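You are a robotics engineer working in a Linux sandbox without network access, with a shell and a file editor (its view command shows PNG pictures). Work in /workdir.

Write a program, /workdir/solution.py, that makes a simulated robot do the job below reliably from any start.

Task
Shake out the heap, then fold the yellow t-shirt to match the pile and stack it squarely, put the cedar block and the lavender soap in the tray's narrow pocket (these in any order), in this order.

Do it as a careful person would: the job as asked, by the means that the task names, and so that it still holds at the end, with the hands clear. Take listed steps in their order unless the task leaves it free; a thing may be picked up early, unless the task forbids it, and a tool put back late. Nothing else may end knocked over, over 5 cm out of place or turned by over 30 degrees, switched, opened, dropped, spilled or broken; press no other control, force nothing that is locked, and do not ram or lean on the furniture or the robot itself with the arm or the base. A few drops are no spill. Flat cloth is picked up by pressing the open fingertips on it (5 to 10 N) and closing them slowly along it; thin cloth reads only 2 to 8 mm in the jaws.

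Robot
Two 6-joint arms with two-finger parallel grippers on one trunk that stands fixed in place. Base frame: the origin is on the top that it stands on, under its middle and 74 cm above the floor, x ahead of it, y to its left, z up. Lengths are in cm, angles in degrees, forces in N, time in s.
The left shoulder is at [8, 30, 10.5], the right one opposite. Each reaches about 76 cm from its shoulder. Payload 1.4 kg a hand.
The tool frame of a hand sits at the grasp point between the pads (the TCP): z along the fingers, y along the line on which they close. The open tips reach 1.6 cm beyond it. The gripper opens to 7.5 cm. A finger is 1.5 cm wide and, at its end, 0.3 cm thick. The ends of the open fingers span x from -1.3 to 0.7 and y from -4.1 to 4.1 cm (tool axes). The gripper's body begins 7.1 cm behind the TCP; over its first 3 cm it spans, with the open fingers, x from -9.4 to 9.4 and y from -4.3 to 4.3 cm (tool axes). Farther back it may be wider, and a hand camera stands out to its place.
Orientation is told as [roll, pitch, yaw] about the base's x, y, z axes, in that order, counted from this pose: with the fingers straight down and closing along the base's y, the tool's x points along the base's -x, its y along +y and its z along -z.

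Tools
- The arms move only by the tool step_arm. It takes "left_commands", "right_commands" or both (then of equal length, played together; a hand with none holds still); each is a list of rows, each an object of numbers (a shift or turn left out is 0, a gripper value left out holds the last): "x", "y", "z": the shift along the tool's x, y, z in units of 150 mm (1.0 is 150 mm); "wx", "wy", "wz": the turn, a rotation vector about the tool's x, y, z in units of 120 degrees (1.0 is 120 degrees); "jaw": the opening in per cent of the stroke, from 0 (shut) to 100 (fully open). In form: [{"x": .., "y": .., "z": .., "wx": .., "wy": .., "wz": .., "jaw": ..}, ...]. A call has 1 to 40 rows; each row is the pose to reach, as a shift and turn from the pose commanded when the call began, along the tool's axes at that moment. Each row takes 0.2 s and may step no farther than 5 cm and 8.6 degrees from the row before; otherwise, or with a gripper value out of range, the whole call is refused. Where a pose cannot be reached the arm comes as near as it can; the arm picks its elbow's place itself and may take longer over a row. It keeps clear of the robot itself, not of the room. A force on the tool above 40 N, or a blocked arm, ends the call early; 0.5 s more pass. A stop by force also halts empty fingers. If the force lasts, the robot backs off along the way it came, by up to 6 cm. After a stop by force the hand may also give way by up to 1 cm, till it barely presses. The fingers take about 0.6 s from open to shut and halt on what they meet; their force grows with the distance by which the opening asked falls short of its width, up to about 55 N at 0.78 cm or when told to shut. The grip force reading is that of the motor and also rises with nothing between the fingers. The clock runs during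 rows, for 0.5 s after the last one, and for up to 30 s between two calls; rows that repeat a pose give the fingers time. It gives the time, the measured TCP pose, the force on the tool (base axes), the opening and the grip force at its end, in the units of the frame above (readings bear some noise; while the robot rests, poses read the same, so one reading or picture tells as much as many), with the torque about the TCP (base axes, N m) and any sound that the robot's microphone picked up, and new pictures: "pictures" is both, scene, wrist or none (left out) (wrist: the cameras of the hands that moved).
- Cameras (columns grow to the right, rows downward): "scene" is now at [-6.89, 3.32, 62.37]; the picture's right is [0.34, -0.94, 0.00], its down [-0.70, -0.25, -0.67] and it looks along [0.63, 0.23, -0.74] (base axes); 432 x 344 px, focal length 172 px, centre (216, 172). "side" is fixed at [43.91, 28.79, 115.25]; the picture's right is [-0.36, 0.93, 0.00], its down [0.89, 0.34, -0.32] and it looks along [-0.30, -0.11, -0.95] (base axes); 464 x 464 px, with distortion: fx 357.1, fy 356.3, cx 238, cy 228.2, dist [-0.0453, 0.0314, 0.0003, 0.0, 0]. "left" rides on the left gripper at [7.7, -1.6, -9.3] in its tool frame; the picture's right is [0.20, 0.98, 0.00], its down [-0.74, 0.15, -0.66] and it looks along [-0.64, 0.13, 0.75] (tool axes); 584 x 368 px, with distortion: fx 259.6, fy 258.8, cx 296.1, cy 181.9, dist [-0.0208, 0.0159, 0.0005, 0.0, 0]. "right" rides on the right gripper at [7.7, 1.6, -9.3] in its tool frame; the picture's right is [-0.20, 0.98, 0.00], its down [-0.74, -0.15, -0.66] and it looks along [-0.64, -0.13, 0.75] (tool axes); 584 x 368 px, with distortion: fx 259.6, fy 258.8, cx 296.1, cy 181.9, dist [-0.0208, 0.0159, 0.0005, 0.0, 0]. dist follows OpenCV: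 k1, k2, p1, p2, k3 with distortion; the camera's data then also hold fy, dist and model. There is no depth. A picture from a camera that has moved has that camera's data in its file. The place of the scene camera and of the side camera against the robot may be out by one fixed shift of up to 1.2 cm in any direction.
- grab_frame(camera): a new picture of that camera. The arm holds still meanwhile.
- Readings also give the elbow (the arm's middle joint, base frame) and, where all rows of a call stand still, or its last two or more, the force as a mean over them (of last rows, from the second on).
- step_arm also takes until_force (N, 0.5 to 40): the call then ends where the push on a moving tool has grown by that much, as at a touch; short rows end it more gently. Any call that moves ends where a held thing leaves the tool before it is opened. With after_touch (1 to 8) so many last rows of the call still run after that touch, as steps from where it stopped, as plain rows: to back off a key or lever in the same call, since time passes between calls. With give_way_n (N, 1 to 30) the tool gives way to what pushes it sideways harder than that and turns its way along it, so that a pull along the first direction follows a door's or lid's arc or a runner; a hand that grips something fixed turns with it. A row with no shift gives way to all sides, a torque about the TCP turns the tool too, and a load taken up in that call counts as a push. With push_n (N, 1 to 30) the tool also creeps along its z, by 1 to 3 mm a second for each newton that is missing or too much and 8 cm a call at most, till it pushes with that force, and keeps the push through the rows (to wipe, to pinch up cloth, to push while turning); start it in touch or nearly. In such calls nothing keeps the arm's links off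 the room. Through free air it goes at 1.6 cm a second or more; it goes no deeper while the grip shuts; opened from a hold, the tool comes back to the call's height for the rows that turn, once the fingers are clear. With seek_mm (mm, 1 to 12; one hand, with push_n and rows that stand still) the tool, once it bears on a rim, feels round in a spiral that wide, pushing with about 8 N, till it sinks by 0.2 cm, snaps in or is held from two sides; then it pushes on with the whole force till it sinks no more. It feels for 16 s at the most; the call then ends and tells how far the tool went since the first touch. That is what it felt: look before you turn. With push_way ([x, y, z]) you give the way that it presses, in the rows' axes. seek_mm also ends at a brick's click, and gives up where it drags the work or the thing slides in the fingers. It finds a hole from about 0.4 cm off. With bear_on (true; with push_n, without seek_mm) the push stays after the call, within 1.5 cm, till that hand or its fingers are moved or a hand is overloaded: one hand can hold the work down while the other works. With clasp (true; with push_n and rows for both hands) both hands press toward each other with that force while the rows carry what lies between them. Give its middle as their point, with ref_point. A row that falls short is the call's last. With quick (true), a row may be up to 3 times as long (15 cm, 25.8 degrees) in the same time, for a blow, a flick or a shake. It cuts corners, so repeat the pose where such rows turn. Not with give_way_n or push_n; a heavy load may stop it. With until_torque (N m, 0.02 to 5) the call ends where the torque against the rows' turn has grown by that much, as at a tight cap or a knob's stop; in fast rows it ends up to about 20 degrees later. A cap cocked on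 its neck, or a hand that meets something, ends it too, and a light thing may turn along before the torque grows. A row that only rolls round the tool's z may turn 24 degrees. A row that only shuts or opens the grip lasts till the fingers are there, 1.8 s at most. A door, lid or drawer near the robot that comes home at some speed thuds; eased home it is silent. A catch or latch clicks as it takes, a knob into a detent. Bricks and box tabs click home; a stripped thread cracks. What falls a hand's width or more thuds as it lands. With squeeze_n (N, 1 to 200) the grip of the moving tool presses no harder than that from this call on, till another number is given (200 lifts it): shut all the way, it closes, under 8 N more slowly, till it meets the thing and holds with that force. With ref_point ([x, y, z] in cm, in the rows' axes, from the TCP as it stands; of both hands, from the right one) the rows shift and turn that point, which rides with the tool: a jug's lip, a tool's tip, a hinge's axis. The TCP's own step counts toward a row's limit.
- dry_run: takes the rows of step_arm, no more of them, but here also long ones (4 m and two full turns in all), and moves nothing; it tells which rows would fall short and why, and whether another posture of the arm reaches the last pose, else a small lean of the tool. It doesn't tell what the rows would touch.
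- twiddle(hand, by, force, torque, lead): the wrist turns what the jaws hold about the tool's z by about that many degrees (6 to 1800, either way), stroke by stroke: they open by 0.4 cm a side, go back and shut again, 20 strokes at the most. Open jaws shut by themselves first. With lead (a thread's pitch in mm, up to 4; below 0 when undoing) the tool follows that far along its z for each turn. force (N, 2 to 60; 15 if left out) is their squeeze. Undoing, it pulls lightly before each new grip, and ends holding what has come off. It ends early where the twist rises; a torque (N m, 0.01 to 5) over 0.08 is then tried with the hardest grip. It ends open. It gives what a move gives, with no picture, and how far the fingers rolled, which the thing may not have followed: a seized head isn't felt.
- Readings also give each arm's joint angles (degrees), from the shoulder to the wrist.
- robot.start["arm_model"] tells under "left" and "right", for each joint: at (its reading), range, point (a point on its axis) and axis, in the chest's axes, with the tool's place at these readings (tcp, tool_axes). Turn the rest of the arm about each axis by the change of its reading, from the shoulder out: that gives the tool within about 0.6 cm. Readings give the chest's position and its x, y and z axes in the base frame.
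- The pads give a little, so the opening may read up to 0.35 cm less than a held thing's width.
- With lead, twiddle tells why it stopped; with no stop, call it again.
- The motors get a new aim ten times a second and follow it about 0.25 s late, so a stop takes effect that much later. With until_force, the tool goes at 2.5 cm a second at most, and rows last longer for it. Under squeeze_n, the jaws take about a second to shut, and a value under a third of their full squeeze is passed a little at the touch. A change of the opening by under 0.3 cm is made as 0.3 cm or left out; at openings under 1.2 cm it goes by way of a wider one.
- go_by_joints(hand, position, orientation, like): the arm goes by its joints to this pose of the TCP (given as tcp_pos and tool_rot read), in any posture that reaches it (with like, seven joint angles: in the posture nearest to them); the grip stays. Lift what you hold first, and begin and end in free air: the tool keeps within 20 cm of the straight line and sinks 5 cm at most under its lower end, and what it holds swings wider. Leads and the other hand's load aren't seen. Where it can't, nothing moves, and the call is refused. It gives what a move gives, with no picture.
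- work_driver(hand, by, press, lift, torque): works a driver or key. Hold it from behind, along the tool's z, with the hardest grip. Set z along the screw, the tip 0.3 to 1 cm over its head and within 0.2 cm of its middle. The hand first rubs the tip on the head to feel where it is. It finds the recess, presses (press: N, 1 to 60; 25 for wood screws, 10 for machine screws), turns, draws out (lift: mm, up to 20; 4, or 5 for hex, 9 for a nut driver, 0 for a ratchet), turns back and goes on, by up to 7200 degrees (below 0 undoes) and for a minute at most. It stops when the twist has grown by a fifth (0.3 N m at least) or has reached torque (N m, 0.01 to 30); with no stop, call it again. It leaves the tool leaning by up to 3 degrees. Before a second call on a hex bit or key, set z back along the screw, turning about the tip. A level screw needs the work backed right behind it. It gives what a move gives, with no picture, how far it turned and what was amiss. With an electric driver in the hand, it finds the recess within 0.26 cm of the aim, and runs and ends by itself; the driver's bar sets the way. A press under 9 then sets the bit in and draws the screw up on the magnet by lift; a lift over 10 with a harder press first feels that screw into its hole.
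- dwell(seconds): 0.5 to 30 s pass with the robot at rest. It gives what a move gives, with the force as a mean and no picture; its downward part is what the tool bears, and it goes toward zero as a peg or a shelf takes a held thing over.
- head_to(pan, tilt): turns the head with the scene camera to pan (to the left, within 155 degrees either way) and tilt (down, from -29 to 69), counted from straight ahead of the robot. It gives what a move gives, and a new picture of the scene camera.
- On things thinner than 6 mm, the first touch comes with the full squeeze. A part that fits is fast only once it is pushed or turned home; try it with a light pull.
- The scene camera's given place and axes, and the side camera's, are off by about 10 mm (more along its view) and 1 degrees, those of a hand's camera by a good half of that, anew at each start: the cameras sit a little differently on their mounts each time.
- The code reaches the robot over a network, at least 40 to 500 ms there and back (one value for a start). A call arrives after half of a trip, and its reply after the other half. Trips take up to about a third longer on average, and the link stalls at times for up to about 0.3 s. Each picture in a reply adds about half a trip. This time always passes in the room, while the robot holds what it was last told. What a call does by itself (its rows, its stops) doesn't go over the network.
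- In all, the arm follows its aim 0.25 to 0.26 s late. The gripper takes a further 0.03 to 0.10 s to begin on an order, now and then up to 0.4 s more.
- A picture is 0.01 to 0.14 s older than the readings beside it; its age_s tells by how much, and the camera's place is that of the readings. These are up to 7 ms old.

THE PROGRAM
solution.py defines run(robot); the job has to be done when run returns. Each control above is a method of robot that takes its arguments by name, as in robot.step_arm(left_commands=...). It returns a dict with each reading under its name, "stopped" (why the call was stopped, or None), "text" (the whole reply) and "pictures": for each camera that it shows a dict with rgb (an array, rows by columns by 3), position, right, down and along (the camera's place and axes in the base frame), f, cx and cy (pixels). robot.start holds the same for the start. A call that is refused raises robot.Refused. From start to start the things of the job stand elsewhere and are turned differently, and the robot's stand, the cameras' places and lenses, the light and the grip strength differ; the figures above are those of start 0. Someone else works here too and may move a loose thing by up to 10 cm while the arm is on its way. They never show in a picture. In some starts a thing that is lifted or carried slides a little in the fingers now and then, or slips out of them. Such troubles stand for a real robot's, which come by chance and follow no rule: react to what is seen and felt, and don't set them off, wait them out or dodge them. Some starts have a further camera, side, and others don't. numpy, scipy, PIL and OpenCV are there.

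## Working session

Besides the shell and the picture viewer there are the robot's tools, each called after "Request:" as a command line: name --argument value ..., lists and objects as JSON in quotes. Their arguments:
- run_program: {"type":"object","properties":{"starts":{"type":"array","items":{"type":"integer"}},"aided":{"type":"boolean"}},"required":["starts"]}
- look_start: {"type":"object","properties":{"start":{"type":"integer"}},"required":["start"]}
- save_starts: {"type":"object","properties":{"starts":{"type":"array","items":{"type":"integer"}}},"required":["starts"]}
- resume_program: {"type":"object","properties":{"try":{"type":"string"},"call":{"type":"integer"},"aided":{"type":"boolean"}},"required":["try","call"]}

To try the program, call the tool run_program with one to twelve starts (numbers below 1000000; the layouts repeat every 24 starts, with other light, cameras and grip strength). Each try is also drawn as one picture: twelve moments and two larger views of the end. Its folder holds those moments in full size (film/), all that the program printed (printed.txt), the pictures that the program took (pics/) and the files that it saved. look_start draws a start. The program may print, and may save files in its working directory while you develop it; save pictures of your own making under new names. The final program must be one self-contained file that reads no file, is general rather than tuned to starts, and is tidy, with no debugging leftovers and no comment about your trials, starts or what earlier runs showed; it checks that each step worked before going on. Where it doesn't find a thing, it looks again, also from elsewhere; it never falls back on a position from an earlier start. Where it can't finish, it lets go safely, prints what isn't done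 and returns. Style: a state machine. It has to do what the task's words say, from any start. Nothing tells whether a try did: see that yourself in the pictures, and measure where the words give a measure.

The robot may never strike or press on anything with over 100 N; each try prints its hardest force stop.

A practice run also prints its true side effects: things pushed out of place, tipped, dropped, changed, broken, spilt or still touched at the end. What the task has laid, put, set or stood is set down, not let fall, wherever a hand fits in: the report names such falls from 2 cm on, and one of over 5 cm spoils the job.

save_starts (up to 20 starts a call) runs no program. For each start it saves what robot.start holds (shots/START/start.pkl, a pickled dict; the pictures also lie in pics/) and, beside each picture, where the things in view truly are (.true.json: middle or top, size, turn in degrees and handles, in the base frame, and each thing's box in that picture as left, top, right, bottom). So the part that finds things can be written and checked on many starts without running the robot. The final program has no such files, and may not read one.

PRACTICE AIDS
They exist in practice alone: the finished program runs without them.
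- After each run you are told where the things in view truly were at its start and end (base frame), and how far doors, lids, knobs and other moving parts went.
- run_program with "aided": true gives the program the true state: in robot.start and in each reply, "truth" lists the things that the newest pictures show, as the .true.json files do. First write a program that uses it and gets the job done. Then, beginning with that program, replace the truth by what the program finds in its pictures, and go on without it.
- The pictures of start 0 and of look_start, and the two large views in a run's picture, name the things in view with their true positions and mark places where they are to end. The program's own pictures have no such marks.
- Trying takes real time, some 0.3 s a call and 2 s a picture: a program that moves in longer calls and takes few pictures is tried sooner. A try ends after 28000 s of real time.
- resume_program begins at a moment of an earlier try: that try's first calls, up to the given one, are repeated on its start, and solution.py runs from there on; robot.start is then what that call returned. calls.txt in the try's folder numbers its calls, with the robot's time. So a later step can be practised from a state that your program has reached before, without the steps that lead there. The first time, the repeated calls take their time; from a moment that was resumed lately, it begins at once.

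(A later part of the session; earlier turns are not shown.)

```bash
cd /workdir; wc -l src/*.py; cat src/e_job.py
```

```text
   44 src/a_head.py
  217 src/b_see.py
   73 src/c_shape.py
  260 src/d_move.py
  634 src/e_job.py
 1228 total


# ---------------------------------------------------------------- the job

WATCH, TRAY_WATCH = (0, 56), (52, 46)                   # head pan and tilt for the work area and the tray's place
ASIDE = {hand: pose((24, 42 * SIDE[hand]), 15) for hand in HANDS}
PRESS = 0.7                                             # a TCP aim this low presses the tips on the table
GRASP = 1.9                                             # TCP height for the block and the soap
TRAY, RIM, FLOOR = vec(35.0, 25.5), 2.6, 0.4            # the tray's length and width, its rim's and floor's height
TRAY_LINES = (-17.2, -11.2, 17.2), (-12.45, 12.45)      # its rims and the divider, from its middle
POCKET_LINES = (-3.0, 3.0), (-12.45, 12.45)
POCKET = -14.2                                          # the narrow pocket, along the tray from its middle
PILE, PILE_TOP = vec(22.9, 18.9), 4.7
STRIP = vec(17, 16.0)                                   # the near hem corner's place for the last fold
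TRAY_NEAR = vec(28, -5, -90)                            # the tray's place and yaw while the shirt is rolled over
HANDOVER = vec(28, 4)                                   # where both hands reach the table at ease
V = {}

# Where the left hand looks at its own (1) or at the other arm's (-1) mounting plate; mirrored for the right.
PLATE_VIEWS = ((1, (17, 12, 13, 50, 0, 0)), (-1, (15, -4, 13, -55, -15, 0)), (-1, (15, -12, 13, -100, 0, 0)),
               (1, (15, 14, 15, -160, 0, 0)))

# Two hands only a folded shirt's width apart must splay to keep their wrists and cameras clear of each other.
# Share of the way, height, then yaw, pitch and roll of the left and of the right hand.
HALF_FOLD = ((0.0, PRESS, (8, -20, 0), (15, 28, 0)),
             (0.0, 3, (8, -20, -10), (12, 28, 20)),
             (0.12, 9, (0, -10, -25), (5, 28, 15)),
             (0.48, 15, (0, -12, -30), (0, 26, 8)),
             (0.85, 10, (-12, 0, -30), (-3, 23, 8)),
             (1.0, 3.9, (-20, 8, -30), (-8, 11, 4)))
# The same for the folded shirt, held by its last fold: drawing it onto the pile, and rolling it over there.
TAKE_FOLD = ((10, -25, -8), (22, 24, 0))
DRAW_UP = ((0.0, 6, (6, -22, -12), (14, 26, 8)),
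           (0.2, 9.7, (3, -18, -20), (6, 28, 18)),
           (0.7, 9.7, (0, -12, -24), (0, 28, 28)),
           (1.0, 7.7, (0, -12, -26), (0, 28, 30)))
# Here the first number is the way along the pile from its middle, and the height counts from its top.
ROLL_OVER = ((-14, 3.8, (3, -18, -18), (6, 28, 16)),
             (-25, 8, (0, -10, -24), (0, 30, 30)),
             (-26.5, 12, (0, 0, -28), (0, 30, 30)),
             (-20, 12.5, (0, -8, -30), (0, 30, 20)),
             (-12, 11.5, (0, -10, -30), (0, 30, 15)),
             (0, 8, (-12, 0, -30), (-3, 23, 8)),
             (8.1, 4.2, (-20, 8, -30), (-8, 11, 4)))


def closing_yaw(direction, near):
    """The yaw closest to `near` at which the fingers close along this direction."""
    return near + wrapped(bearing(direction) + 90 - near, 180)


def mirrored(hand, left):
    """A pose for the left hand as the same for this hand."""
    return vec(*left) * (1, SIDE[hand], 1, SIDE[hand], 1, SIDE[hand])


def leaning(upright, towards, angle):
    """The pose with the fingers pointing that far towards a direction."""
    return upright + angle * vec(0, 0, 0, 0, heading(upright[3]) @ towards, heading(upright[3] + 90) @ towards)


def shifted(poses, x=0.0, y=0.0, z=0.0):
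    return {hand: one + (x, y, z, 0, 0, 0) for hand, one in poses.items()}


def abreast(middle, z, direction, span, splay):
    """Both hands' poses on a line of this direction, the left one ahead on it."""
    return {hand: by_tips(hand, pose(middle + SIDE[hand] * span / 2 * heading(direction), z, direction + yaw, pitch, roll))
            for hand, (yaw, pitch, roll) in zip(HANDS, splay)}


def end_places(points, out, way, inset):
    """Where the left and the right hand find a folded shirt's left (1) or right (-1) end, so far in from its sides."""
    across, along = points @ out, way * points @ left_of(out)
    sides = np.quantile(across[np.abs(along - along.max() + 5) < 3], (0.995, 0.005)) - vec(inset, -inset)
    return [side * out + way * along[np.abs(across - side) < 0.6].max() * left_of(out) for side in sides]


def arc(starts, ends, rise=0.8):
    """The way on which held points turn over a fold line to these poses."""
    way = []
    for angle in np.linspace(0, np.pi, 7)[1:]:
        way.append({hand: starts[hand] + (ends[hand] - starts[hand]) * (1 - np.cos(angle)) / 2 for hand in ends})
        for hand, end in ends.items():
            radius = np.linalg.norm((end - starts[hand])[:2]) / 2
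            way[-1][hand][2] = 2.2 + (end[2] - 2.2) * angle / np.pi + rise * radius * np.sin(angle)
    return way


class Job:
    def __init__(self, robot):
        self.robot, self.arms = robot, Arms(robot)
        self.size = PILE
        self.body = 31.3
        self.head, self.visits = None, Counter()
        self.tray, self.home, self.twist, self.pile = None, None, 0.0, vec(3.2, 0)
        self.done = set()

    # ---- looking

    def look(self, head=WATCH):
        """The newest picture from the head, turned this way."""
        if head != self.head:
            self.arms.call("head_to", pan=head[0], tilt=head[1])
        elif "scene" not in self.arms.reading["pictures"]:
            self.arms.call("grab_frame", camera="scene")
        self.head = head
        return self.arms.reading["pictures"]["scene"]

    def view(self, z=0.5):
        return Plan(Picture(self.look(), self.mount), (-4, max(self.front + 1.5, 50)), (self.right, 48), z, self.tint)

    def far_view(self, z):
        """The table's far left, with the left arm swung out of the way."""
        self.move("left").travel({"left": pose((27, -10), 16, -30)}).wait(1).play()
        return Plan(Picture(self.look(TRAY_WATCH), self.mount), (-12, self.front + 4), (20, 84), z, self.tint)

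    def near_view(self, hand, middle, reach, z):
        """The newest picture from a hand's camera, round this place."""
        picture, window = self.arms.picture(hand), [(one - reach, one + reach) for one in middle]
        plan = Plan(picture, *window, z)
        plan.seen &= self.on_table(plan)
        return Plan(picture, *window, z, plan.greenest())

    def on_table(self, plan):
        return plan.seen & (plan.x < self.front - 0.3) & (plan.y > self.right + 0.3) & (np.hypot(plan.x, plan.y) > 6)

    def shirt(self, z=0.5):
        plan = self.view(z)
        parts = plan.blobs(plan.opened((plan.likeness("shirt") > 0.5) & (plan.x < self.front + 1.5), 0.3), 40)
        if not parts:
            raise Trouble("the shirt is not in view")
        return plan, ndimage.binary_fill_holes(parts[0])

    def find_tray(self):
        """Finds the tray about where it was left, or else by the pile in it. Gives the view."""
        far = self.tray is None or self.tray[1] > 35
        plan = self.far_view(RIM) if far else self.view(RIM)
        guesses, yaw = ([], 0) if self.tray is None else ([self.tray[:2]], self.tray[2])
        for part in plan.blobs(plan.closed(plan.opened(plan.likeness("pile", 30) > 0.5, 0.8), 3), 150)[:1]:
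            guesses.append(plan.points(part).mean(0) - 4.5 * heading(yaw))
        fit = max((plan.frame(TRAY_LINES, guess, yaw, 5, 14) for guess in guesses), key=lambda fit: fit.contrast, default=None)
        print("tray", self.tray, fit)
        if not fit or fit.contrast < 0.03:
            raise Trouble("the tray is not in view")
        self.tray = np.r_[fit.middle, fit.yaw]
        return plan

    def find_pile(self, plan):
        """How far the pile's middle lies along and across the tray. Its collar's end is too ragged to count."""
        along = heading(self.tray[2])
        pile = plan.box(plan.likeness("pile", 30), self.tray[:2] + 4.2 * along, self.tray[2], PILE - (2, 1), (3.4, 3.9), 2.5, 4, 1.5)
        offset = pile.middle + (pile.size[0] / 2 - 11.1) * along - self.tray[:2]
        return vec(offset @ along, offset @ left_of(along))

    def packet(self, floor=0.0):
        """The points of the shirt once it is folded in half, and the direction across it."""
        plan, mask = self.shirt(floor + 1.5)
        points = plan.points(mask)
        x, y = points.mean(0)
        fold = side_line(points, vec(0, 1), -x + vec(-7, 7))[0]
        far, near = (side_line(points, vec(way, 0), way * y + vec(-7, 7))[0] for way in (1, -1))
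        return points, unit(far - near - left_of(fold))

    def find(self, name):
        """The middle of the block or the soap, and the yaw of its length."""
        for view in (self.view, self.far_view):
            plan = view(1.0)
            found = small_things(plan, name, self.on_table(plan) & ~self.over_pile(np.dstack([plan.x, plan.y]), 2.5))
            if found and found[0][0] < 2.6:
                return found[0][1:]
        raise Trouble("the %s is not in view" % name)

    def over_pile(self, points, margin):
        if self.tray is None:
            return np.zeros(points.shape[:-1], bool)
        offsets = (points - self.tray[:2]) @ np.array([heading(self.tray[2]), heading(self.tray[2] + 90)]).T
        return (np.abs(offsets - self.pile) < PILE / 2 + margin).all(-1)

    # ---- moving

    def move(self, *hands):
        return Motion(self.arms, hands or HANDS)

    def aside(self, motion):
        """Ends the motion with its hands out of the head camera's way."""
        hands = list(motion.rows)
        if not motion.travel({hand: ASIDE[hand] for hand in hands}).wait(1).play("scene"):
            self.retreat(hands)
        for hand in self.arms.unsure & set(hands):
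            self.arms.settle(hand)

    def retreat(self, hands):
        """From anywhere to the side: one hand after the other, the farther one first."""
        for hand in sorted(hands, key=lambda hand: -self.arms.pose[hand][0]):
            x, y, z = self.arms.pose[hand][:3]
            self.move(hand).by(x=2, z=max(11 - z, 2)).play()
            if SIDE[hand] * y < 15:
                self.move(hand).by(x=max(22 - x, 0), y=SIDE[hand] * 15 - y).play()
            if not self.move(hand).travel({hand: ASIDE[hand]}).play():
                self.arms.pose[hand] = ASIDE[hand]
            self.arms.settle(hand)

    def recover(self, hands):
        """Lowers whatever these hands hold, lets go of it and takes them out of the way."""
        high = [hand for hand in hands if self.arms.opening(hand) < 1 and self.arms.pose[hand][2] > 14]
        if high:
            motion = self.move(*high)
            inside = {hand: np.r_[min(at[0], self.front - 12), at[1:]] for hand, at in motion.pose.items()}
            motion.to(inside).to({hand: np.r_[at[:2], 12, at[3:]] for hand, at in inside.items()}).play()
        motion = self.move(*hands)
        for hand in hands:
            motion.jaw(self.arms.opening(hand) + 2.5, [hand])
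        motion.wait(5).play(squeeze_n=200)
        self.retreat(hands)

    def first_reachable(self, hand, poses):
        for end in poses:
            low = np.array([end, end + (0, 0, 2.5, 0, 0, 0)])
            way = [np.r_[max(end[0], 26), end[1], 12, end[3:]], np.r_[end[:2], 11, end[3:]], end]
            if joint_margin(hand, low[:, :3], plain_axes(low)).min() > 3 and self.arms.can_reach({hand: way}):
                return end
        raise Trouble("the %s hand finds no way to its place" % hand)

    def grip_pose(self, hand, place, direction, near):
        pitches = (0, 10, 20, 30) if place[0] > 20 else (0, -15, -30, 10, 20)
        return self.first_reachable(hand, [pose(place, PRESS, closing_yaw(direction, near) + turn, pitch)
                                           for turn in (0, 20, -20, 40, -40, 60, -60, 180, -180) for pitch in pitches])

    def pinch(self, grips, gap=4.0, height=8.0, first=None):
        motion = self.move(*grips).jaw(gap)
        if first:
            motion.travel(first)
        motion.travel(shifted(grips, z=height)).wait(1).to(shifted(grips, z=3.9)).to(shifted(grips, z=1.3), 7)
        if not motion.to(grips).wait(2).shut(4).play(slack=2):
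            raise Trouble("the hands did not get to the shirt")
        held_back = [hand for hand in grips if self.arms.reading[hand + "_finger_force"] < 30]
        if held_back:
            self.move(*held_back).by(z=2).shut(3).play()
        if min(self.arms.opening(hand) for hand in grips) < 0.08:
            raise Trouble("the fingers caught no cloth")

    def let_go(self, *hands, gap=3.0):
        self.aside(self.move(*hands).jaw(gap).wait(4).by(z=3, speed=12).by(z=7))

    def carry(self, motion, pictures=None):
        if not motion.play(pictures, slack=3):
            raise Trouble("a hand fell short of its way")
        if min(self.arms.opening(hand) for hand in motion.rows) < 0.05:
            raise Trouble("the shirt slipped from the fingers")

    def shake(self, motion):
        for _ in range(2):
            motion.by(z=-11, speed=60).wait(1).by(z=11, speed=60).wait(1)
        return motion

    def follow(self, way, speed=16):
        motion = self.move(*way[0])
        for poses in way:
            motion.to(poses, speed)
        self.carry(motion.wait(1), V.get("snap"))

    def take(self, hand, name, by_ends=False, pitches=(0, -15, 15, 30)):
        """Picks up a small thing; gives the angle from the hand's yaw to the thing's length."""
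        place, along = self.find(name)
        yaws = sorted((wrapped(along + turn) for turn in (90, -90)), key=abs)
        if not by_ends:
            yaws = sorted((wrapped(along + turn) for turn in (0, 180)), key=abs) + yaws
        grip = self.first_reachable(hand, [pose(place, GRASP, yaw + off, pitch) for off in (0, 15, -15, 30, -30)
                                           for pitch in pitches for yaw in yaws])
        self.move(hand).jaw(7.5).travel({hand: grip + (0, 0, 9, 0, 0, 0)}).wait(2).play("wrist")
        plan = self.near_view(hand, place, 9, 1.0)
        seen = small_things(plan, name, self.on_table(plan))
        print("take", name, place.round(1), along, [(round(a, 1), b.round(1), c) for a, b, c in seen[:2]], grip[3:])
        if not seen or np.linalg.norm(seen[0][1] - place) > 1.5 or abs(wrapped(seen[0][2] - along, 180)) > 25:
            raise Trouble("the %s is no longer where it was" % name)
        grip[:2], angle = (place + seen[0][1]) / 2, wrapped(along - grip[3], 180)
        self.move(hand).to({hand: grip + (0, 0, 3.5, 0, 0, 0)}).to({hand: grip}, 8).wait(1).jaw(0).wait(6).play(squeeze_n=V.get("squeeze", 35))
        if not 1.5 < self.arms.opening(hand) < THINGS[name][0] + 0.4:
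            raise Trouble("the fingers missed the %s" % name)
        return 90 * round(angle / 90)

    def bring(self, hand, way, speed=20, pictures=None):
        """Carries the held thing through these poses."""
        held, motion = self.arms.opening(hand), self.move(hand)
        for one in way:
< truncated lines 294-360 >
...       for plate, view in PLATE_VIEWS:
                if not motion.travel({hand: mirrored(hand, view)}).wait(2).play("wrist"):
                    raise Trouble("the %s hand did not get to its view" % hand)
                shot, motion = (self.arms.measured(hand), self.arms.reading["pictures"][hand]), self.move(hand)
                holes = plate_holes(hand_picture(hand, *shot, errors), plate * SIDE[hand])
                if holes:
                    sights.append((*shot, *holes))
                    errors = arm_errors(hand, sights)
            self.arms.errors[hand] = errors
            print("errors", hand, len(sights), errors.round(1))
            self.aside(self.move(hand).travel({hand: mirrored(hand, (26, 20, 15, -60, 0, 0))}))
        return V.get("state", "clear_area")

    def clear_area(self):
        """Parks the block and the soap at the table's right end, out of the shirt's way."""
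        places = {name: self.find(name)[0] for name in THINGS}
        spots = [vec(x, max(self.right + 4, -35)) for x in (min(self.front - 4, 38), 24.5)]
        for name, other in zip(THINGS, list(THINGS)[::-1]):
            if places[name][1] > -30.5:
                spot = max(spots, key=lambda spot: min(np.linalg.norm(spot - places[other]), 8))
                angle = self.take("right", name)
                self.put("right", spot, [wrapped(-angle - 30, 180) + 30, 0, 45])
                return "clear_area"
        self.move("right").wait(1).play("scene", squeeze_n=200)
        return "shake_out"

    def shake_out(self):
        plan, mask = self.shirt()
        tips = opposite_tips(resampled(plan.outline(mask)), plan.eye)
        across = unit(tips[0][0] - tips[1][0])
        grips = {}
        for hand, (tip, outward, _) in zip(HANDS, tips):
            outward = unit(outward + SIDE[hand] * across)
            if hand == "right":
                outward = heading(bearing(outward) + V.get("turn1", 25))
            grips[hand] = self.grip_pose(hand, tip - (1.3 if hand == "left" else 0.9) * outward, outward, 20 * -SIDE[hand])
        self.pinch(grips, 3.8, 11)
        both = lambda x, z, span: {hand: pose((x, 5 + SIDE[hand] * span / 2), z, -SIDE[hand] * 30) for hand in HANDS}
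        low = 17 + V.get("hang", 36) - min(self.front - 5, 37)
        ends = {"left": pose((18.5, 25), low, 30), "right": pose((15.5, -17), low, -15, 28, 18)}
        self.carry(self.shake(self.move().by(z=10).to(both(self.front + 2, 36, 44), 35)))
        self.carry(self.move().to(both(self.front + 1, low + 3, 43)).to(ends).to(shifted(ends, z=11 - low), 15))
        self.aside(self.move("left").to({"left": pose((20, 25), 6, 30)}).jaw(4).wait(4).by(z=8))
        return "spread"

    def spread(self):
        plan, mask = self.shirt()
        ring = resampled(plan.outline(mask))
        corner, outward, _ = max(corners(ring), key=lambda c: c[0] @ heading(-30))
        left_yaw = -10
        grip = self.grip_pose("left", corner - 1.7 * outward, heading(bearing(outward) + 45), -70)
        print("corner", corner, bearing(outward), grip)
        self.pinch({"left": grip}, first={"left": pose((34, 20), 14, grip[3] / 2)})
        right_yaw, lead, span = V.get("y2", 70), V.get("lead", 9), V.get("span", 30.5)
        both = lambda x, z, ahead, above: {"left": pose((x, span - 11.5), z, left_yaw), "right": pose((x - ahead, -11.5), z + above, right_yaw)}
        out = min(self.front + 4, 54.5)
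        self.carry(self.shake(self.move().by(z=10).to(both(out, 28, 0, lead), 35)))
        self.carry(self.move().to(both(out, 8, 0, lead)).to(both(out - 8, 6, lead - 1, 2))
                   .to(both(23, 4, lead, 0)).to(both(18, 2.6, lead, 0)).wait(1), "scene")
        return "fold_near"

    def fold_near(self):
        flap, starts, ends = (self.body - self.size[1]) / 2, dict(self.arms.pose), {}
        for hand, beyond in zip(HANDS, (-1.2, V.get("lead", 9) - 1.2)):
            end = pose(starts[hand][:2] + (2 * (flap + beyond) - V.get("bend", 0.5), 0), 2.7, starts[hand][3])
            ends[hand] = leaning(end, vec(-1, 0), V.get("tilt", 20))
        self.follow(arc(starts, ends))
        self.let_go()
        return "draw_in"

    def drag(self, way, x):
        """Takes the near (-1) or far (1) folded edge by its ends and draws it square to this x."""
        plan, mask = self.shirt()
        points = plan.points(mask)
        normal, edge = side_line(points, vec(way, 0), sorted(way * (points[:, 1].mean() + vec(-14, 14))))
        along, inset = way * left_of(normal), V.get("band", 2.0)
        band = points[np.abs(points @ normal - edge + inset) < 0.6] @ along
        grips, ends = {}, {}
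        for hand, end in zip(HANDS, (band.max() - 1.3, band.min() + 1.3)):
            grips[hand] = pose((edge - inset) * normal + end * along, PRESS, closing_yaw(along, 0))
            ends[hand] = pose((x - way * inset, STRIP[1] + end - band.max()), 2.6)
        print("drag", grips, ends)
        self.pinch(grips)
        self.carry(self.move().by(z=2.2).to(ends, 15).wait(1))
        self.let_go()

    def draw_in(self):
        self.drag(-1, np.clip(self.front - 36, 11.5, STRIP[0]))
        return "fold_far"

    def draw_out(self):
        self.drag(1, STRIP[0] + self.size[1])
        return "fold_half"

    def fold_far(self):
        """Folds the far side in by the hem's corner and the cuff; again, where either has stayed out."""
        plan, mask = self.shirt()
        points, ring = plan.points(mask), resampled(plan.outline(mask))
        normal, edge = side_line(points, vec(-1, 0), (-16, 14))
        out, along = -normal, -left_of(normal)
        line, again = self.size[1] - edge, self.visits["fold_far"] > 1
        hem_end = ring @ along > (ring @ along).max() - 16
        tips = [max(ring[hem_end], key=lambda p: p @ (out + along)), max(ring[~hem_end], key=lambda p: p @ (out - 0.4 * along * (not again)))]
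        grips, ends = {}, {}
        for hand, tip, depth in zip(HANDS, tips, (5.0, 11.0)):
            print("far", hand, tip, tip @ out - line)
            if tip @ out - line > 2:
                place = tip - V.get("deep", 0.7) * out - SIDE[hand] * 1.3 * along * (hand == "left" or not again)
                place = place - max(0, place[0] - self.front + 2.2) * out
                beyond, yaw = place @ out - line, closing_yaw(out, -90 * SIDE[hand])
                grips[hand] = pose(place, PRESS, yaw)
                inside = max(beyond - V.get("bend", 0.5), depth * again)
                ends[hand] = leaning(pose(place - (beyond + inside) * out, 3.0, yaw), out, V.get("tilt", 20))
        if not grips or self.visits["fold_far"] > 3:
            return "draw_out"
        self.pinch(grips)
        self.follow(arc(grips, ends))
        self.let_go(*grips)
        return "fold_far"

    def fold_half(self):
        plan, mask = self.shirt(1.0)
        points = plan.points(mask)
        near, far = side_line(points, vec(-1, 0), (-14, 16))[0], side_line(points, vec(1, 0), (-16, 14))[0]
        out = unit(far - near)
        along = left_of(out)
        collar, hem = np.quantile(points @ along, (0.002, 0.998))
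        sides = lambda low, high: np.quantile(points[(points @ along > low) & (points @ along < high)] @ out, (0.995, 0.005))
        drift = sides(collar + 5, collar + 12).mean() - sides(hem - 5, hem).mean()
        line, ear = collar + V.get("length", 23.4) - 0.7, 2.6
        starts, ends = {}, {}
        for hand, side in zip(HANDS, sides(hem - 5, hem)):
            across = side - SIDE[hand] * 1.5
            reach = (points[np.abs(points @ out - across) < 0.6] @ along).max()
            starts[hand] = across * out + (reach - 0.9) * along
            ends[hand] = (across + drift) * out + (2 * line - reach + ear + V.get("bulge", 1.0)) * along
        way = [{hand: by_tips(hand, pose(starts[hand] + share * (ends[hand] - starts[hand]), z, bearing(out) + yaw, pitch, roll))
                for hand, (yaw, pitch, roll) in zip(HANDS, angles)} for share, z, *angles in HALF_FOLD]
        print("half", collar, hem, drift, starts, ends)
        self.pinch({"right": way[0]["right"]}, gap=3.6, height=6)
        self.carry(self.move("right").to(way[1]))
        self.pinch({"left": way[0]["left"]}, gap=3.6, height=6, first={"left": way[0]["left"] + (3, 12, 11, 0, 0, 0)})
        self.follow(way[1:], 20)
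        self.release_flip()
        return "fetch_tray"

    def release_flip(self):
        """Lets go at the end of a flip to the right, brushing the pinched edge flat."""
        self.move().jaw(2.5).wait(3).by(y=-2.3, speed=10).by(x=0.5, z=4, speed=12).play()
        z = self.arms.pose["left"][2] + 5
        self.aside(self.move().to({"left": pose((38, 2), z + 2, -10, 0, -10), "right": pose((21, -23), z, 0, 10)}))

    def fetch_tray(self):
        """Brings the tray up to the folded shirt, since only one arm reaches its own place."""
        goal = vec(TRAY_NEAR[0], self.packet()[0][:, 1].max() + 6.3 + TRAY[0] / 2, -90)
        self.find_tray()
        self.slide_tray(self.tray_route(goal))
        self.aside(self.move("left"))
        return "draw_up"

    def draw_up(self):
        self.pile = self.find_pile(self.find_tray())
        self.twist = self.tray[2] + 90
        print("mid", self.home, self.tray, self.pile)
        start, span = self.take_fold()
        end = vec(self.tray[0] + self.pile[1], 20.5)
        self.follow([abreast(start + share * (end - start), z, 0, span, splay) for share, z, *splay in DRAW_UP], 12)
        motion = self.move().jaw(3).wait(4).by(y=0.7, z=3, speed=10)
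        motion.to({"left": motion.pose["left"] + (2, 4, 4, 0, 0, 0), "right": motion.pose["right"] + (0, -3, 4, 0, 0, 0)})
        self.aside(motion.to({"left": pose((38, 32), 17, 0, 0, -10), "right": pose((23, -8), 17, 0, 10)}))
        return "shift_tray"

    def shift_tray(self):
        self.find_tray()
        self.slide_tray([TRAY_NEAR])
        self.aside(self.move("left").by(x=7, z=2))
        return "stack"

    def stack(self):
        """Rolls the shirt over on the pile. Its loose end stays down all the while, so that nothing swings open."""
        self.find_tray()
        along = heading(self.tray[2])
        middle = self.tray[:2] + self.pile[0] * along + self.pile[1] * left_of(along)
        print("near", self.tray, middle)
        span = self.take_fold(PILE_TOP)[1]
        way = [abreast(middle + ahead * along, PILE_TOP + z, self.tray[2] + 90, span, splay) for ahead, z, *splay in ROLL_OVER]
        self.follow(way, 16)
        self.release_flip()
        self.done.add("shirt")
        return V.get("after", "return_tray")

    def return_tray(self):
        if self.home is not None:
            self.find_tray()
            miss = np.abs(self.tray - self.home)
            print("back", self.tray, self.home, self.twist)
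            if (miss > (1.2, 1.2, 3.5)).any() and self.visits["return_tray"] <= 3:
                if miss.max() < 12:
                    self.twist += self.tray[2] - self.home[2]
                self.slide_tray(self.tray_route(self.home))
                return "return_tray"
            self.aside(self.move("left"))
        return V.get("last", "hand_over")

    def waiting(self):
        return [name for name in THINGS if name not in self.done]

    def hand_over(self):
        """Sets the next small thing down where the left hand gets at it."""
        if not self.waiting():
            return None
        name = self.waiting()[0]
        place, _ = self.find(name)
        if place[1] > HANDOVER[1] - 10:
            return "stow"
        angle = self.take("right", name)
        self.put("right", HANDOVER, [wrapped(90 - angle - 30, 180) + 30])
        return "hand_over"

    def pocket_view(self, z):
        middle = self.tray[:2] + POCKET * heading(self.tray[2])
        return self.near_view("left", middle, 18, z), middle

    def stow(self):
        name, lean = self.waiting()[0], 15
        self.find_tray()
        self.aside(self.move("left"))
        angle = self.take("left", name, by_ends=True, pitches=(lean,))
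        onward, start, floor = heading(self.tray[2]), self.arms.pose["left"], self.arms.measured("left")[0][2] + FLOOR
        pocket, yaw = self.tray[:2] + POCKET * onward, self.tray[2] + wrapped(90 - angle, 180)
        first = np.clip(54 - pocket[1], 3.8, 8.3)
        spot = pocket + (first - 7.6 * (len(self.waiting()) == 1)) * left_of(onward)
        bends = np.array([(27, min(self.tray[1] - 18, 30)), (max(pocket[0], 16), 40), (spot[0], min(spot[1], 47)), spot])
        lift = 8.4 if self.over_pile(np.linspace(bends[:-1], bends[1:], 9), 3.5).any() else 4.0
        way = [pose(bend, GRASP + lift, yaw + turn, lean) for bend, turn in zip(bends, (-35, -15, 0, 0))]
        self.bring("left", [start + (0, 0, 2.8, 0, 0, 0), np.r_[way[0][:2], GRASP + 2.8, way[0][3:]]] + way, pictures="wrist")
        plan, middle = self.pocket_view(RIM)
        fit = plan.frame(POCKET_LINES, middle, self.tray[2], 5, 8)
        print("pocket", middle, fit, lift)
        at = lambda shift, lift: pose(spot + shift * onward, GRASP + lift, yaw, lean)
        for shift in (0, 1.2, -1.2):
            self.bring("left", [at(shift, 4), at(shift, FLOOR - 0.1)], 8)
            if self.arms.measured("left")[0][2] < floor + 0.9:
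                break
            self.bring("left", [at(shift, 4)], 8)
        else:
            self.bring("left", way[::-1])
            self.put("left", HANDOVER, [yaw])
            raise Trouble("the %s did not go into the pocket" % name)
        self.move("left").jaw(self.arms.opening("left") + 1.5).wait(4).by(z=4, speed=10).by(z=6).wait(1).play("wrist")
        plan, _ = self.pocket_view(1.4)
        print("laid", spot, small_things(plan, name, plan.seen & ~self.over_pile(np.dstack([plan.x, plan.y]), 1.5))[:2])
        self.aside(self.move("left"))
        self.done.add(name)
        return "hand_over"


SHIRT_STATES = ("clear_area", "shake_out", "spread", "fold_near", "draw_in", "fold_far", "draw_out", "fold_half",
                "fetch_tray", "draw_up", "shift_tray", "stack")


def run(robot):
    job, state, failures = Job(robot), "survey", Counter()
    while state:
        job.visits[state] += 1
        try:
            state = getattr(job, state)()
        except (Trouble, robot.Refused) as trouble:
            print("%s: %s" % (state, trouble))
            failures[state] += 1
            keeps_hold = state == "spread" and failures[state] < 3 and job.arms.pose["right"][0] < 18 and job.arms.pose["right"][1] < -15
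            try:
                job.recover(["left"] if keeps_hold else HANDS)
            except (Trouble, robot.Refused):
                break
            if failures[state] >= 3 or state in ("spread", "fold_near") and not keeps_hold:
                state = "return_tray" if state in SHIRT_STATES else None
            elif state == "stow":
                state = "hand_over"
    for name in ("shirt", *THINGS):
        if name not in job.done:
            print("Not done: the %s is not in its place." % name)
```

```bash
cd /workdir; cat src/a_head.py src/d_move.py
```

```text
"""Shake out and fold the yellow t-shirt, stack it on the pile, then stow the block and the soap.

Lengths are in cm and angles in degrees, in the robot's base frame.
"""
import re
from collections import Counter, namedtuple

import cv2
import numpy as np
from scipy import ndimage
from scipy.optimize import least_squares
from scipy.spatial.transform import Rotation, Slerp

HANDS = ("left", "right")
SIDE = {"left": 1, "right": -1}
THINGS = {"block": (5.0, 3.2, 2.0), "soap": (5.6, 3.4, 2.0)}    # length, width and height


class Trouble(Exception):
    """A step did not give the result that the next one needs."""


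def vec(*values):
    return np.array(values, float)


def unit(v):
    return np.asarray(v, float) / (np.linalg.norm(v) + 1e-9)


def bearing(v):
    return float(np.degrees(np.arctan2(v[1], v[0])))


def heading(angle):
    return vec(np.cos(np.radians(angle)), np.sin(np.radians(angle)))


def left_of(v):
    return vec(-v[1], v[0])


def wrapped(angle, period=360):
    return (angle + period / 2) % period - period / 2


# ---------------------------------------------------------------- arms
# A pose is (x, y, z, yaw, pitch, roll). With pitch the fingers point ahead along the yaw's heading and
# both tips stay level; with roll they point to the left of it, along the line on which they close.

DOWN = np.diag([-1.0, 1, -1])
SHOULDER = {hand: vec(6, 30 * SIDE[hand], 10.5) for hand in HANDS}
UPPER_ARM, FOREARM, WRIST, HAND, CRANK = 26.4, 25.22, 7.4, 16.63, 4.4
JOINT_RANGE = vec(-148, -88, 10, -74, 2, -118), vec(173, 118, 161, 101.7, 178, 118)
REST, SAG = vec(39.7, 29.5, 12), 0.8                    # where the left TCP is as it reads, but for this sag
ERROR_SPREAD = vec(0.6, 0.5, 0.5, 2.5, 1.7, 2.7, 0.3, 0.3, 0.5, 0.35, 0.35, 0.35)   # six joints, then the camera's mount
TIPS = 1.6                                              # how far the fingertips reach beyond the TCP


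def pose(place, z, yaw=0.0, pitch=0.0, roll=0.0):
    return vec(place[0], place[1], z, yaw, pitch, roll)


def posture(hand, place, axes):
    """The six joint angles, in radians, that bring the tool to a place with these axes."""
    x, z = axes[..., 0], axes[..., 2]
    wrist = place - CRANK * x - HAND * z - SHOULDER[hand]
    swing = np.arctan2(wrist[..., 1], wrist[..., 0])
    cos, sin = np.cos(swing), np.sin(swing)
    dip = wrapped(np.arctan2(z[..., 0] * cos + z[..., 1] * sin, z[..., 2]) - np.pi / 2, 2 * np.pi) + np.pi / 2
    out, up = np.hypot(wrist[..., 0], wrist[..., 1]) - 2 - WRIST * np.sin(dip), wrist[..., 2] - WRIST * np.cos(dip)
    elbow = np.arccos(np.clip((out ** 2 + up ** 2 - UPPER_ARM ** 2 - FOREARM ** 2) / (2 * UPPER_ARM * FOREARM), -1, 1))
    lift = np.arctan2(out, up) - np.arctan2(FOREARM * np.sin(elbow), UPPER_ARM + FOREARM * np.cos(elbow))
    aside = np.pi / 2 + np.arcsin(np.clip(z[..., 1] * cos - z[..., 0] * sin, -1, 1))
    unrolled = np.stack([cos * np.cos(dip), sin * np.cos(dip), -np.sin(dip)], -1)
    roll = np.arctan2((x * np.cross(z, unrolled)).sum(-1), (x * unrolled).sum(-1))
    return np.stack([swing, lift, elbow, dip - lift - elbow, aside, roll], -1)


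def tool_at(hand, joints):
    """The tool's place and axes at these joint angles."""
    swing, lift, elbow, bend, aside, roll = np.moveaxis(joints, -1, 0)[..., None]
    way = lambda dip: np.concatenate([np.sin(dip) * np.cos(swing), np.sin(dip) * np.sin(swing), np.cos(dip)], -1)
    dip, level = lift + elbow + bend, way(0 * lift + np.pi / 2)
    wrist = SHOULDER[hand] + 2 * level + UPPER_ARM * way(lift) + FOREARM * way(lift + elbow) + WRIST * way(dip)
    z = np.sin(aside) * way(dip) - np.cos(aside) * np.cross((0, 0, 1), level)
    x = np.cos(roll) * way(dip + np.pi / 2) + np.sin(roll) * np.cross(z, way(dip + np.pi / 2))
    return wrist + CRANK * x + HAND * z, np.stack([x, np.cross(z, x), z], -1)


def deviation(hand, place, axes, offsets):
    """The shift and the turn from where the tool reads to where it is, when the joints are off by these angles."""
    def change(joints, offsets):
        (read, read_axes), (true, true_axes) = tool_at(hand, joints), tool_at(hand, joints + np.radians(offsets))
        return true - read, true_axes @ np.swapaxes(read_axes, -1, -2)

    rest = REST * (1, SIDE[hand], 1)
    farther = np.linalg.norm((place - SHOULDER[hand])[..., :2], axis=-1) - np.linalg.norm((rest - SHOULDER[hand])[:2])
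    shift, turn = change(posture(hand, place, axes), offsets + np.multiply.outer(farther, (0, 0.02, 0, 0, 0, 0)))
    return shift - change(posture(hand, rest, DOWN), offsets)[0] - (0, 0, SAG), turn


def hand_picture(hand, tool, data, errors):
    """A hand camera's picture from its true place, given the tool's pose as read and the arm's errors."""
    shift, turn = deviation(hand, *tool, errors[:6])
    axes = {name: turn @ data[name] for name in ("right", "down", "along")}
    return Picture({**data, **axes, "position": tool[0] + shift + turn @ (data["position"] - tool[0])}, errors[6:])


def arm_errors(hand, sights):
    """The errors that best explain these sights of known places: (tool, picture's data, places, pixels)."""
    def misses(errors):
        return np.concatenate([(hand_picture(hand, tool, data, errors).pixels(places) - pixels).ravel()
                               for tool, data, places, pixels in sights] + [errors / ERROR_SPREAD])

    start = least_squares(misses, np.zeros(12), loss="soft_l1", f_scale=3).x
    return least_squares(misses, start, loss="cauchy", f_scale=3).x


def joint_margin(hand, place, axes):
    """By how many degrees the arm's joints stay inside their range; negative where it cannot reach."""
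    joints = np.degrees(posture(hand, place, axes)) * (-SIDE[hand], 1, 1, 1, 1, 1)
    return np.minimum(joints - JOINT_RANGE[0], JOINT_RANGE[1] - joints).min(-1)


def plain_axes(poses):
    return Rotation.from_euler("ZYX", np.asarray(poses)[..., 3:] * (1, -1, 1), degrees=True).as_matrix() @ DOWN


def tool_axes(hand, poses):
    """The tool's axes for each pose, leaning away from the shoulder as far as reaching it takes."""
    away = poses[:, :2] - SHOULDER[hand][:2]
    pivot = np.c_[away[:, 1], -away[:, 0], np.zeros(len(poses))] / np.linalg.norm(away, axis=1)[:, None]
    upright, leans = plain_axes(poses), np.radians(np.arange(0, 110, 3.0))
    trials = Rotation.from_rotvec((pivot[:, None] * leans[:, None]).reshape(-1, 3)).as_matrix()
    spare = joint_margin(hand, poses[:, None, :3], trials.reshape(len(poses), -1, 3, 3) @ upright[:, None]) - 3
    first = np.where((spare >= 0).any(1), (spare >= 0).argmax(1), spare.argmax(1))
    rows, before = np.arange(len(poses)), np.maximum(first - 1, 0)
    back = np.clip(spare[rows, first] / (spare[rows, first] - spare[rows, before] + 1e-9), 0, 1)
    lean = leans[first] - back * (leans[first] - leans[before])
    return Rotation.from_rotvec(pivot * lean[:, None]).as_matrix() @ upright


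def by_tips(hand, wanted):
    """The pose that brings the fingertips, rather than the TCP, over the wanted place."""
    return wanted - np.r_[TIPS * tool_axes(hand, wanted[None])[0, :2, 2], 0, 0, 0, 0]


def row_between(start, end):
    shift = start[1].T @ (end[0] - start[0]) / 15
    turn = np.degrees(Rotation.from_matrix(start[1].T @ end[1]).as_rotvec()) / 120
    return dict(zip(("x", "y", "z", "wx", "wy", "wz"), map(float, np.r_[shift, turn])))


class Arms:
    """Keeps track of what each hand was last told, since all rows count from that."""

    def __init__(self, robot):
        self.robot, self.reading = robot, robot.start
        self.errors = {hand: np.zeros(12) for hand in HANDS}
        self.aim = {hand: self.measured(hand) for hand in HANDS}
        self.pose = {hand: self.measured_pose(hand) for hand in HANDS}
        self.unsure = set(HANDS)

    def measured(self, hand):
        axes = Rotation.from_euler("xyz", self.reading[hand + "_tool_rot"], degrees=True).as_matrix() @ DOWN
        return np.array(self.reading[hand + "_tcp_pos"], float), axes

    def measured_pose(self, hand):
        roll, pitch, yaw = self.reading[hand + "_tool_rot"]
        return np.r_[self.reading[hand + "_tcp_pos"], yaw, -pitch, roll] + self.correction(hand, *self.measured(hand))

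    def correction(self, hand, place, axes):
        """What a pose as read lacks in place and yaw. Heights still leave out the sag that all poses share."""
        shift, turn = deviation(hand, place, axes, self.errors[hand][:6])
        yaw = Rotation.from_matrix(turn).as_rotvec(degrees=True)[..., 2:]
        return np.concatenate([shift + (0, 0, SAG), yaw * (1, 0, 0)], -1)

    def aims(self, hand, poses):
        """The places and axes to ask for, so that the tool comes to these poses."""
        poses = np.array(poses, float)
        poses -= self.correction(hand, poses[:, :3], tool_axes(hand, poses))
        return poses[:, :3], tool_axes(hand, poses)

    def picture(self, hand):
        return hand_picture(hand, self.measured(hand), self.reading["pictures"][hand], self.errors[hand])

    def opening(self, hand):
        return self.reading[hand + "_opening"]

    def call(self, name, **arguments):
        self.reading = {**self.reading, "stopped": None, **getattr(self.robot, name)(**arguments)}
        return self.reading

    def step(self, rows, **options):
        """Plays one call of (place, axes, jaw) rows for each hand.

        A row that falls short is the call's last: gives how many rows ran, and by how much that one fell short.
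        """
        commands = {hand + "_commands": [dict(row_between(self.aim[hand], row), **row[2]) for row in rows[hand]]
                    for hand in rows}
        reply = self.call("step_arm", **commands, **options)
        short = re.findall(r"(\w+) hand out of reach.*?row (\d+).*?short by ([\d.]+) cm and ([\d.]+)", reply["text"])
        count = min([int(row) for _, row, _, _ in short] + [len(one) for one in rows.values()])
        for hand in rows:
            self.aim[hand] = rows[hand][count - 1][:2]
            if reply["stopped"] or hand + " hand out of reach" in reply["text"]:
                self.aim[hand] = self.measured(hand)
                self.unsure.add(hand)
        return count, np.inf if reply["stopped"] else max([0] + [float(cm) + float(turn) / 10 for _, _, cm, turn in short])

    def settle(self, hand):
        """In free air: sets the hand's aim outright, after a call has left it in doubt."""
        (place,), (axes,) = self.aims(hand, [self.pose[hand]])
        angles = Rotation.from_matrix(axes @ DOWN).as_euler("xyz", degrees=True)
        reply = self.call("go_by_joints", hand=hand, position=place.tolist(), orientation=angles.tolist())
        if reply["stopped"]:
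            self.aim[hand], self.pose[hand] = self.measured(hand), self.measured_pose(hand)
            raise Trouble("the %s arm was stopped" % hand)
        self.aim[hand] = place, axes
        self.unsure.discard(hand)

    def can_reach(self, ways):
        """Whether the hands can pass through these poses without meeting the robot."""
        commands = {hand + "_commands": [row_between(self.aim[hand], row) for row in zip(*self.aims(hand, way))]
                    for hand, way in ways.items()}
        return "fall short" not in self.robot.dry_run(**commands)["text"]


class Motion:
    """A way for one or both hands, built leg by leg and then played."""

    def __init__(self, arms, hands):
        self.arms, self.grip, self.quick = arms, {hand: {} for hand in hands}, False
        self.pose = {hand: arms.pose[hand] for hand in hands}
        self.last = {hand: arms.aim[hand] for hand in hands}
        self.rows = {hand: [] for hand in hands}

    def jaw(self, cm, hands=HANDS):
        self.grip.update({hand: {"jaw": float(np.clip(cm / 0.075, 0, 100))} for hand in self.grip if hand in hands})
        return self

    def to(self, poses, speed=24):
        """On to these poses, at so many cm a second at the most."""
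        step, turn = speed / 5, np.radians(8.3 if speed < 25 else min(speed / 2.5, 24))
        self.quick |= speed >= 25
        places, turns, effort = {}, {}, 1e-6
        for hand in self.rows:
            way = np.linspace(self.pose[hand], poses.get(hand, self.pose[hand]), 25)
            points, axes = self.arms.aims(hand, way[1:])
            places[hand] = np.vstack([self.last[hand][0], points])
            turns[hand] = Rotation.from_matrix(np.concatenate([[self.last[hand][1]], axes]))
            effort = np.maximum(effort, np.linalg.norm(np.diff(places[hand], axis=0), axis=1) / step)
            effort = np.maximum(effort, (turns[hand][:-1].inv() * turns[hand][1:]).magnitude() / turn)
            self.pose[hand] = way[-1]
        run = np.r_[0, np.cumsum(effort)]
        marks = np.linspace(0, run[-1], int(np.ceil(run[-1])) + 1)[1:]
        for hand in self.rows:
            stops = np.stack([np.interp(marks, run, places[hand][:, i]) for i in range(3)], -1)
            self.rows[hand] += [(*row, self.grip[hand]) for row in zip(stops, Slerp(run, turns[hand])(marks).as_matrix())]
            self.last[hand] = self.rows[hand][-1][:2]
        return self

    def travel(self, poses):
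        """On through free air, giving the arms' own shoulders a wide berth."""
        bends = {}
        for hand, end in poses.items():
            start = self.pose[hand]
            share = (SHOULDER[hand][1] - start[1]) / (end[1] - start[1] + 1e-9)
            bend = start + share * (end - start)
            if 0 < share < 1 and bend[0] < 25:
                bends[hand] = np.r_[25, bend[1], max(bend[2], 11), bend[3:]]
        if bends:
            self.to({hand: bends.get(hand, (self.pose[hand] + end) / 2) for hand, end in poses.items()}, 50)
        return self.to(poses, 50)

    def by(self, x=0.0, y=0.0, z=0.0, speed=24):
        return self.to({hand: self.pose[hand] + (x, y, z, 0, 0, 0) for hand in self.rows}, speed)

    def wait(self, rows):
        """Rows that all but stand still, so that each takes its usual time whatever the fingers do."""
        for hand, (place, axes) in self.last.items():
            self.rows[hand] += [(place + (0, 0, 0.06 * (i % 2)), axes, self.grip[hand]) for i in range(rows - 1, -1, -1)]
        return self

    def shut(self, rows):
        """Fingers that rub on cloth close slowly, and stay where they are when the call ends."""
        for hand, (place, axes) in self.jaw(0).last.items():
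            self.rows[hand].append((place, axes, self.grip[hand]))
        return self.wait(rows)

    def play(self, pictures=None, slack=1.0, **options):
        """Tells whether the hands got to the end with no stop, and no row falling short by more than the slack."""
        done, count = 0, len(next(iter(self.rows.values())))
        while done < count:
            options.update({"quick": True} if self.quick else {})
            options.update({"pictures": pictures} if pictures and done + 40 >= count else {})
            ran, short = self.arms.step({hand: rows[done:done + 40] for hand, rows in self.rows.items()}, **options)
            if short > slack:
                self.arms.pose.update({hand: self.arms.measured_pose(hand) for hand in self.rows})
                return False
            done, self.quick = done + ran, self.quick or short > 0
        self.arms.pose.update(self.pose)
        return True
```

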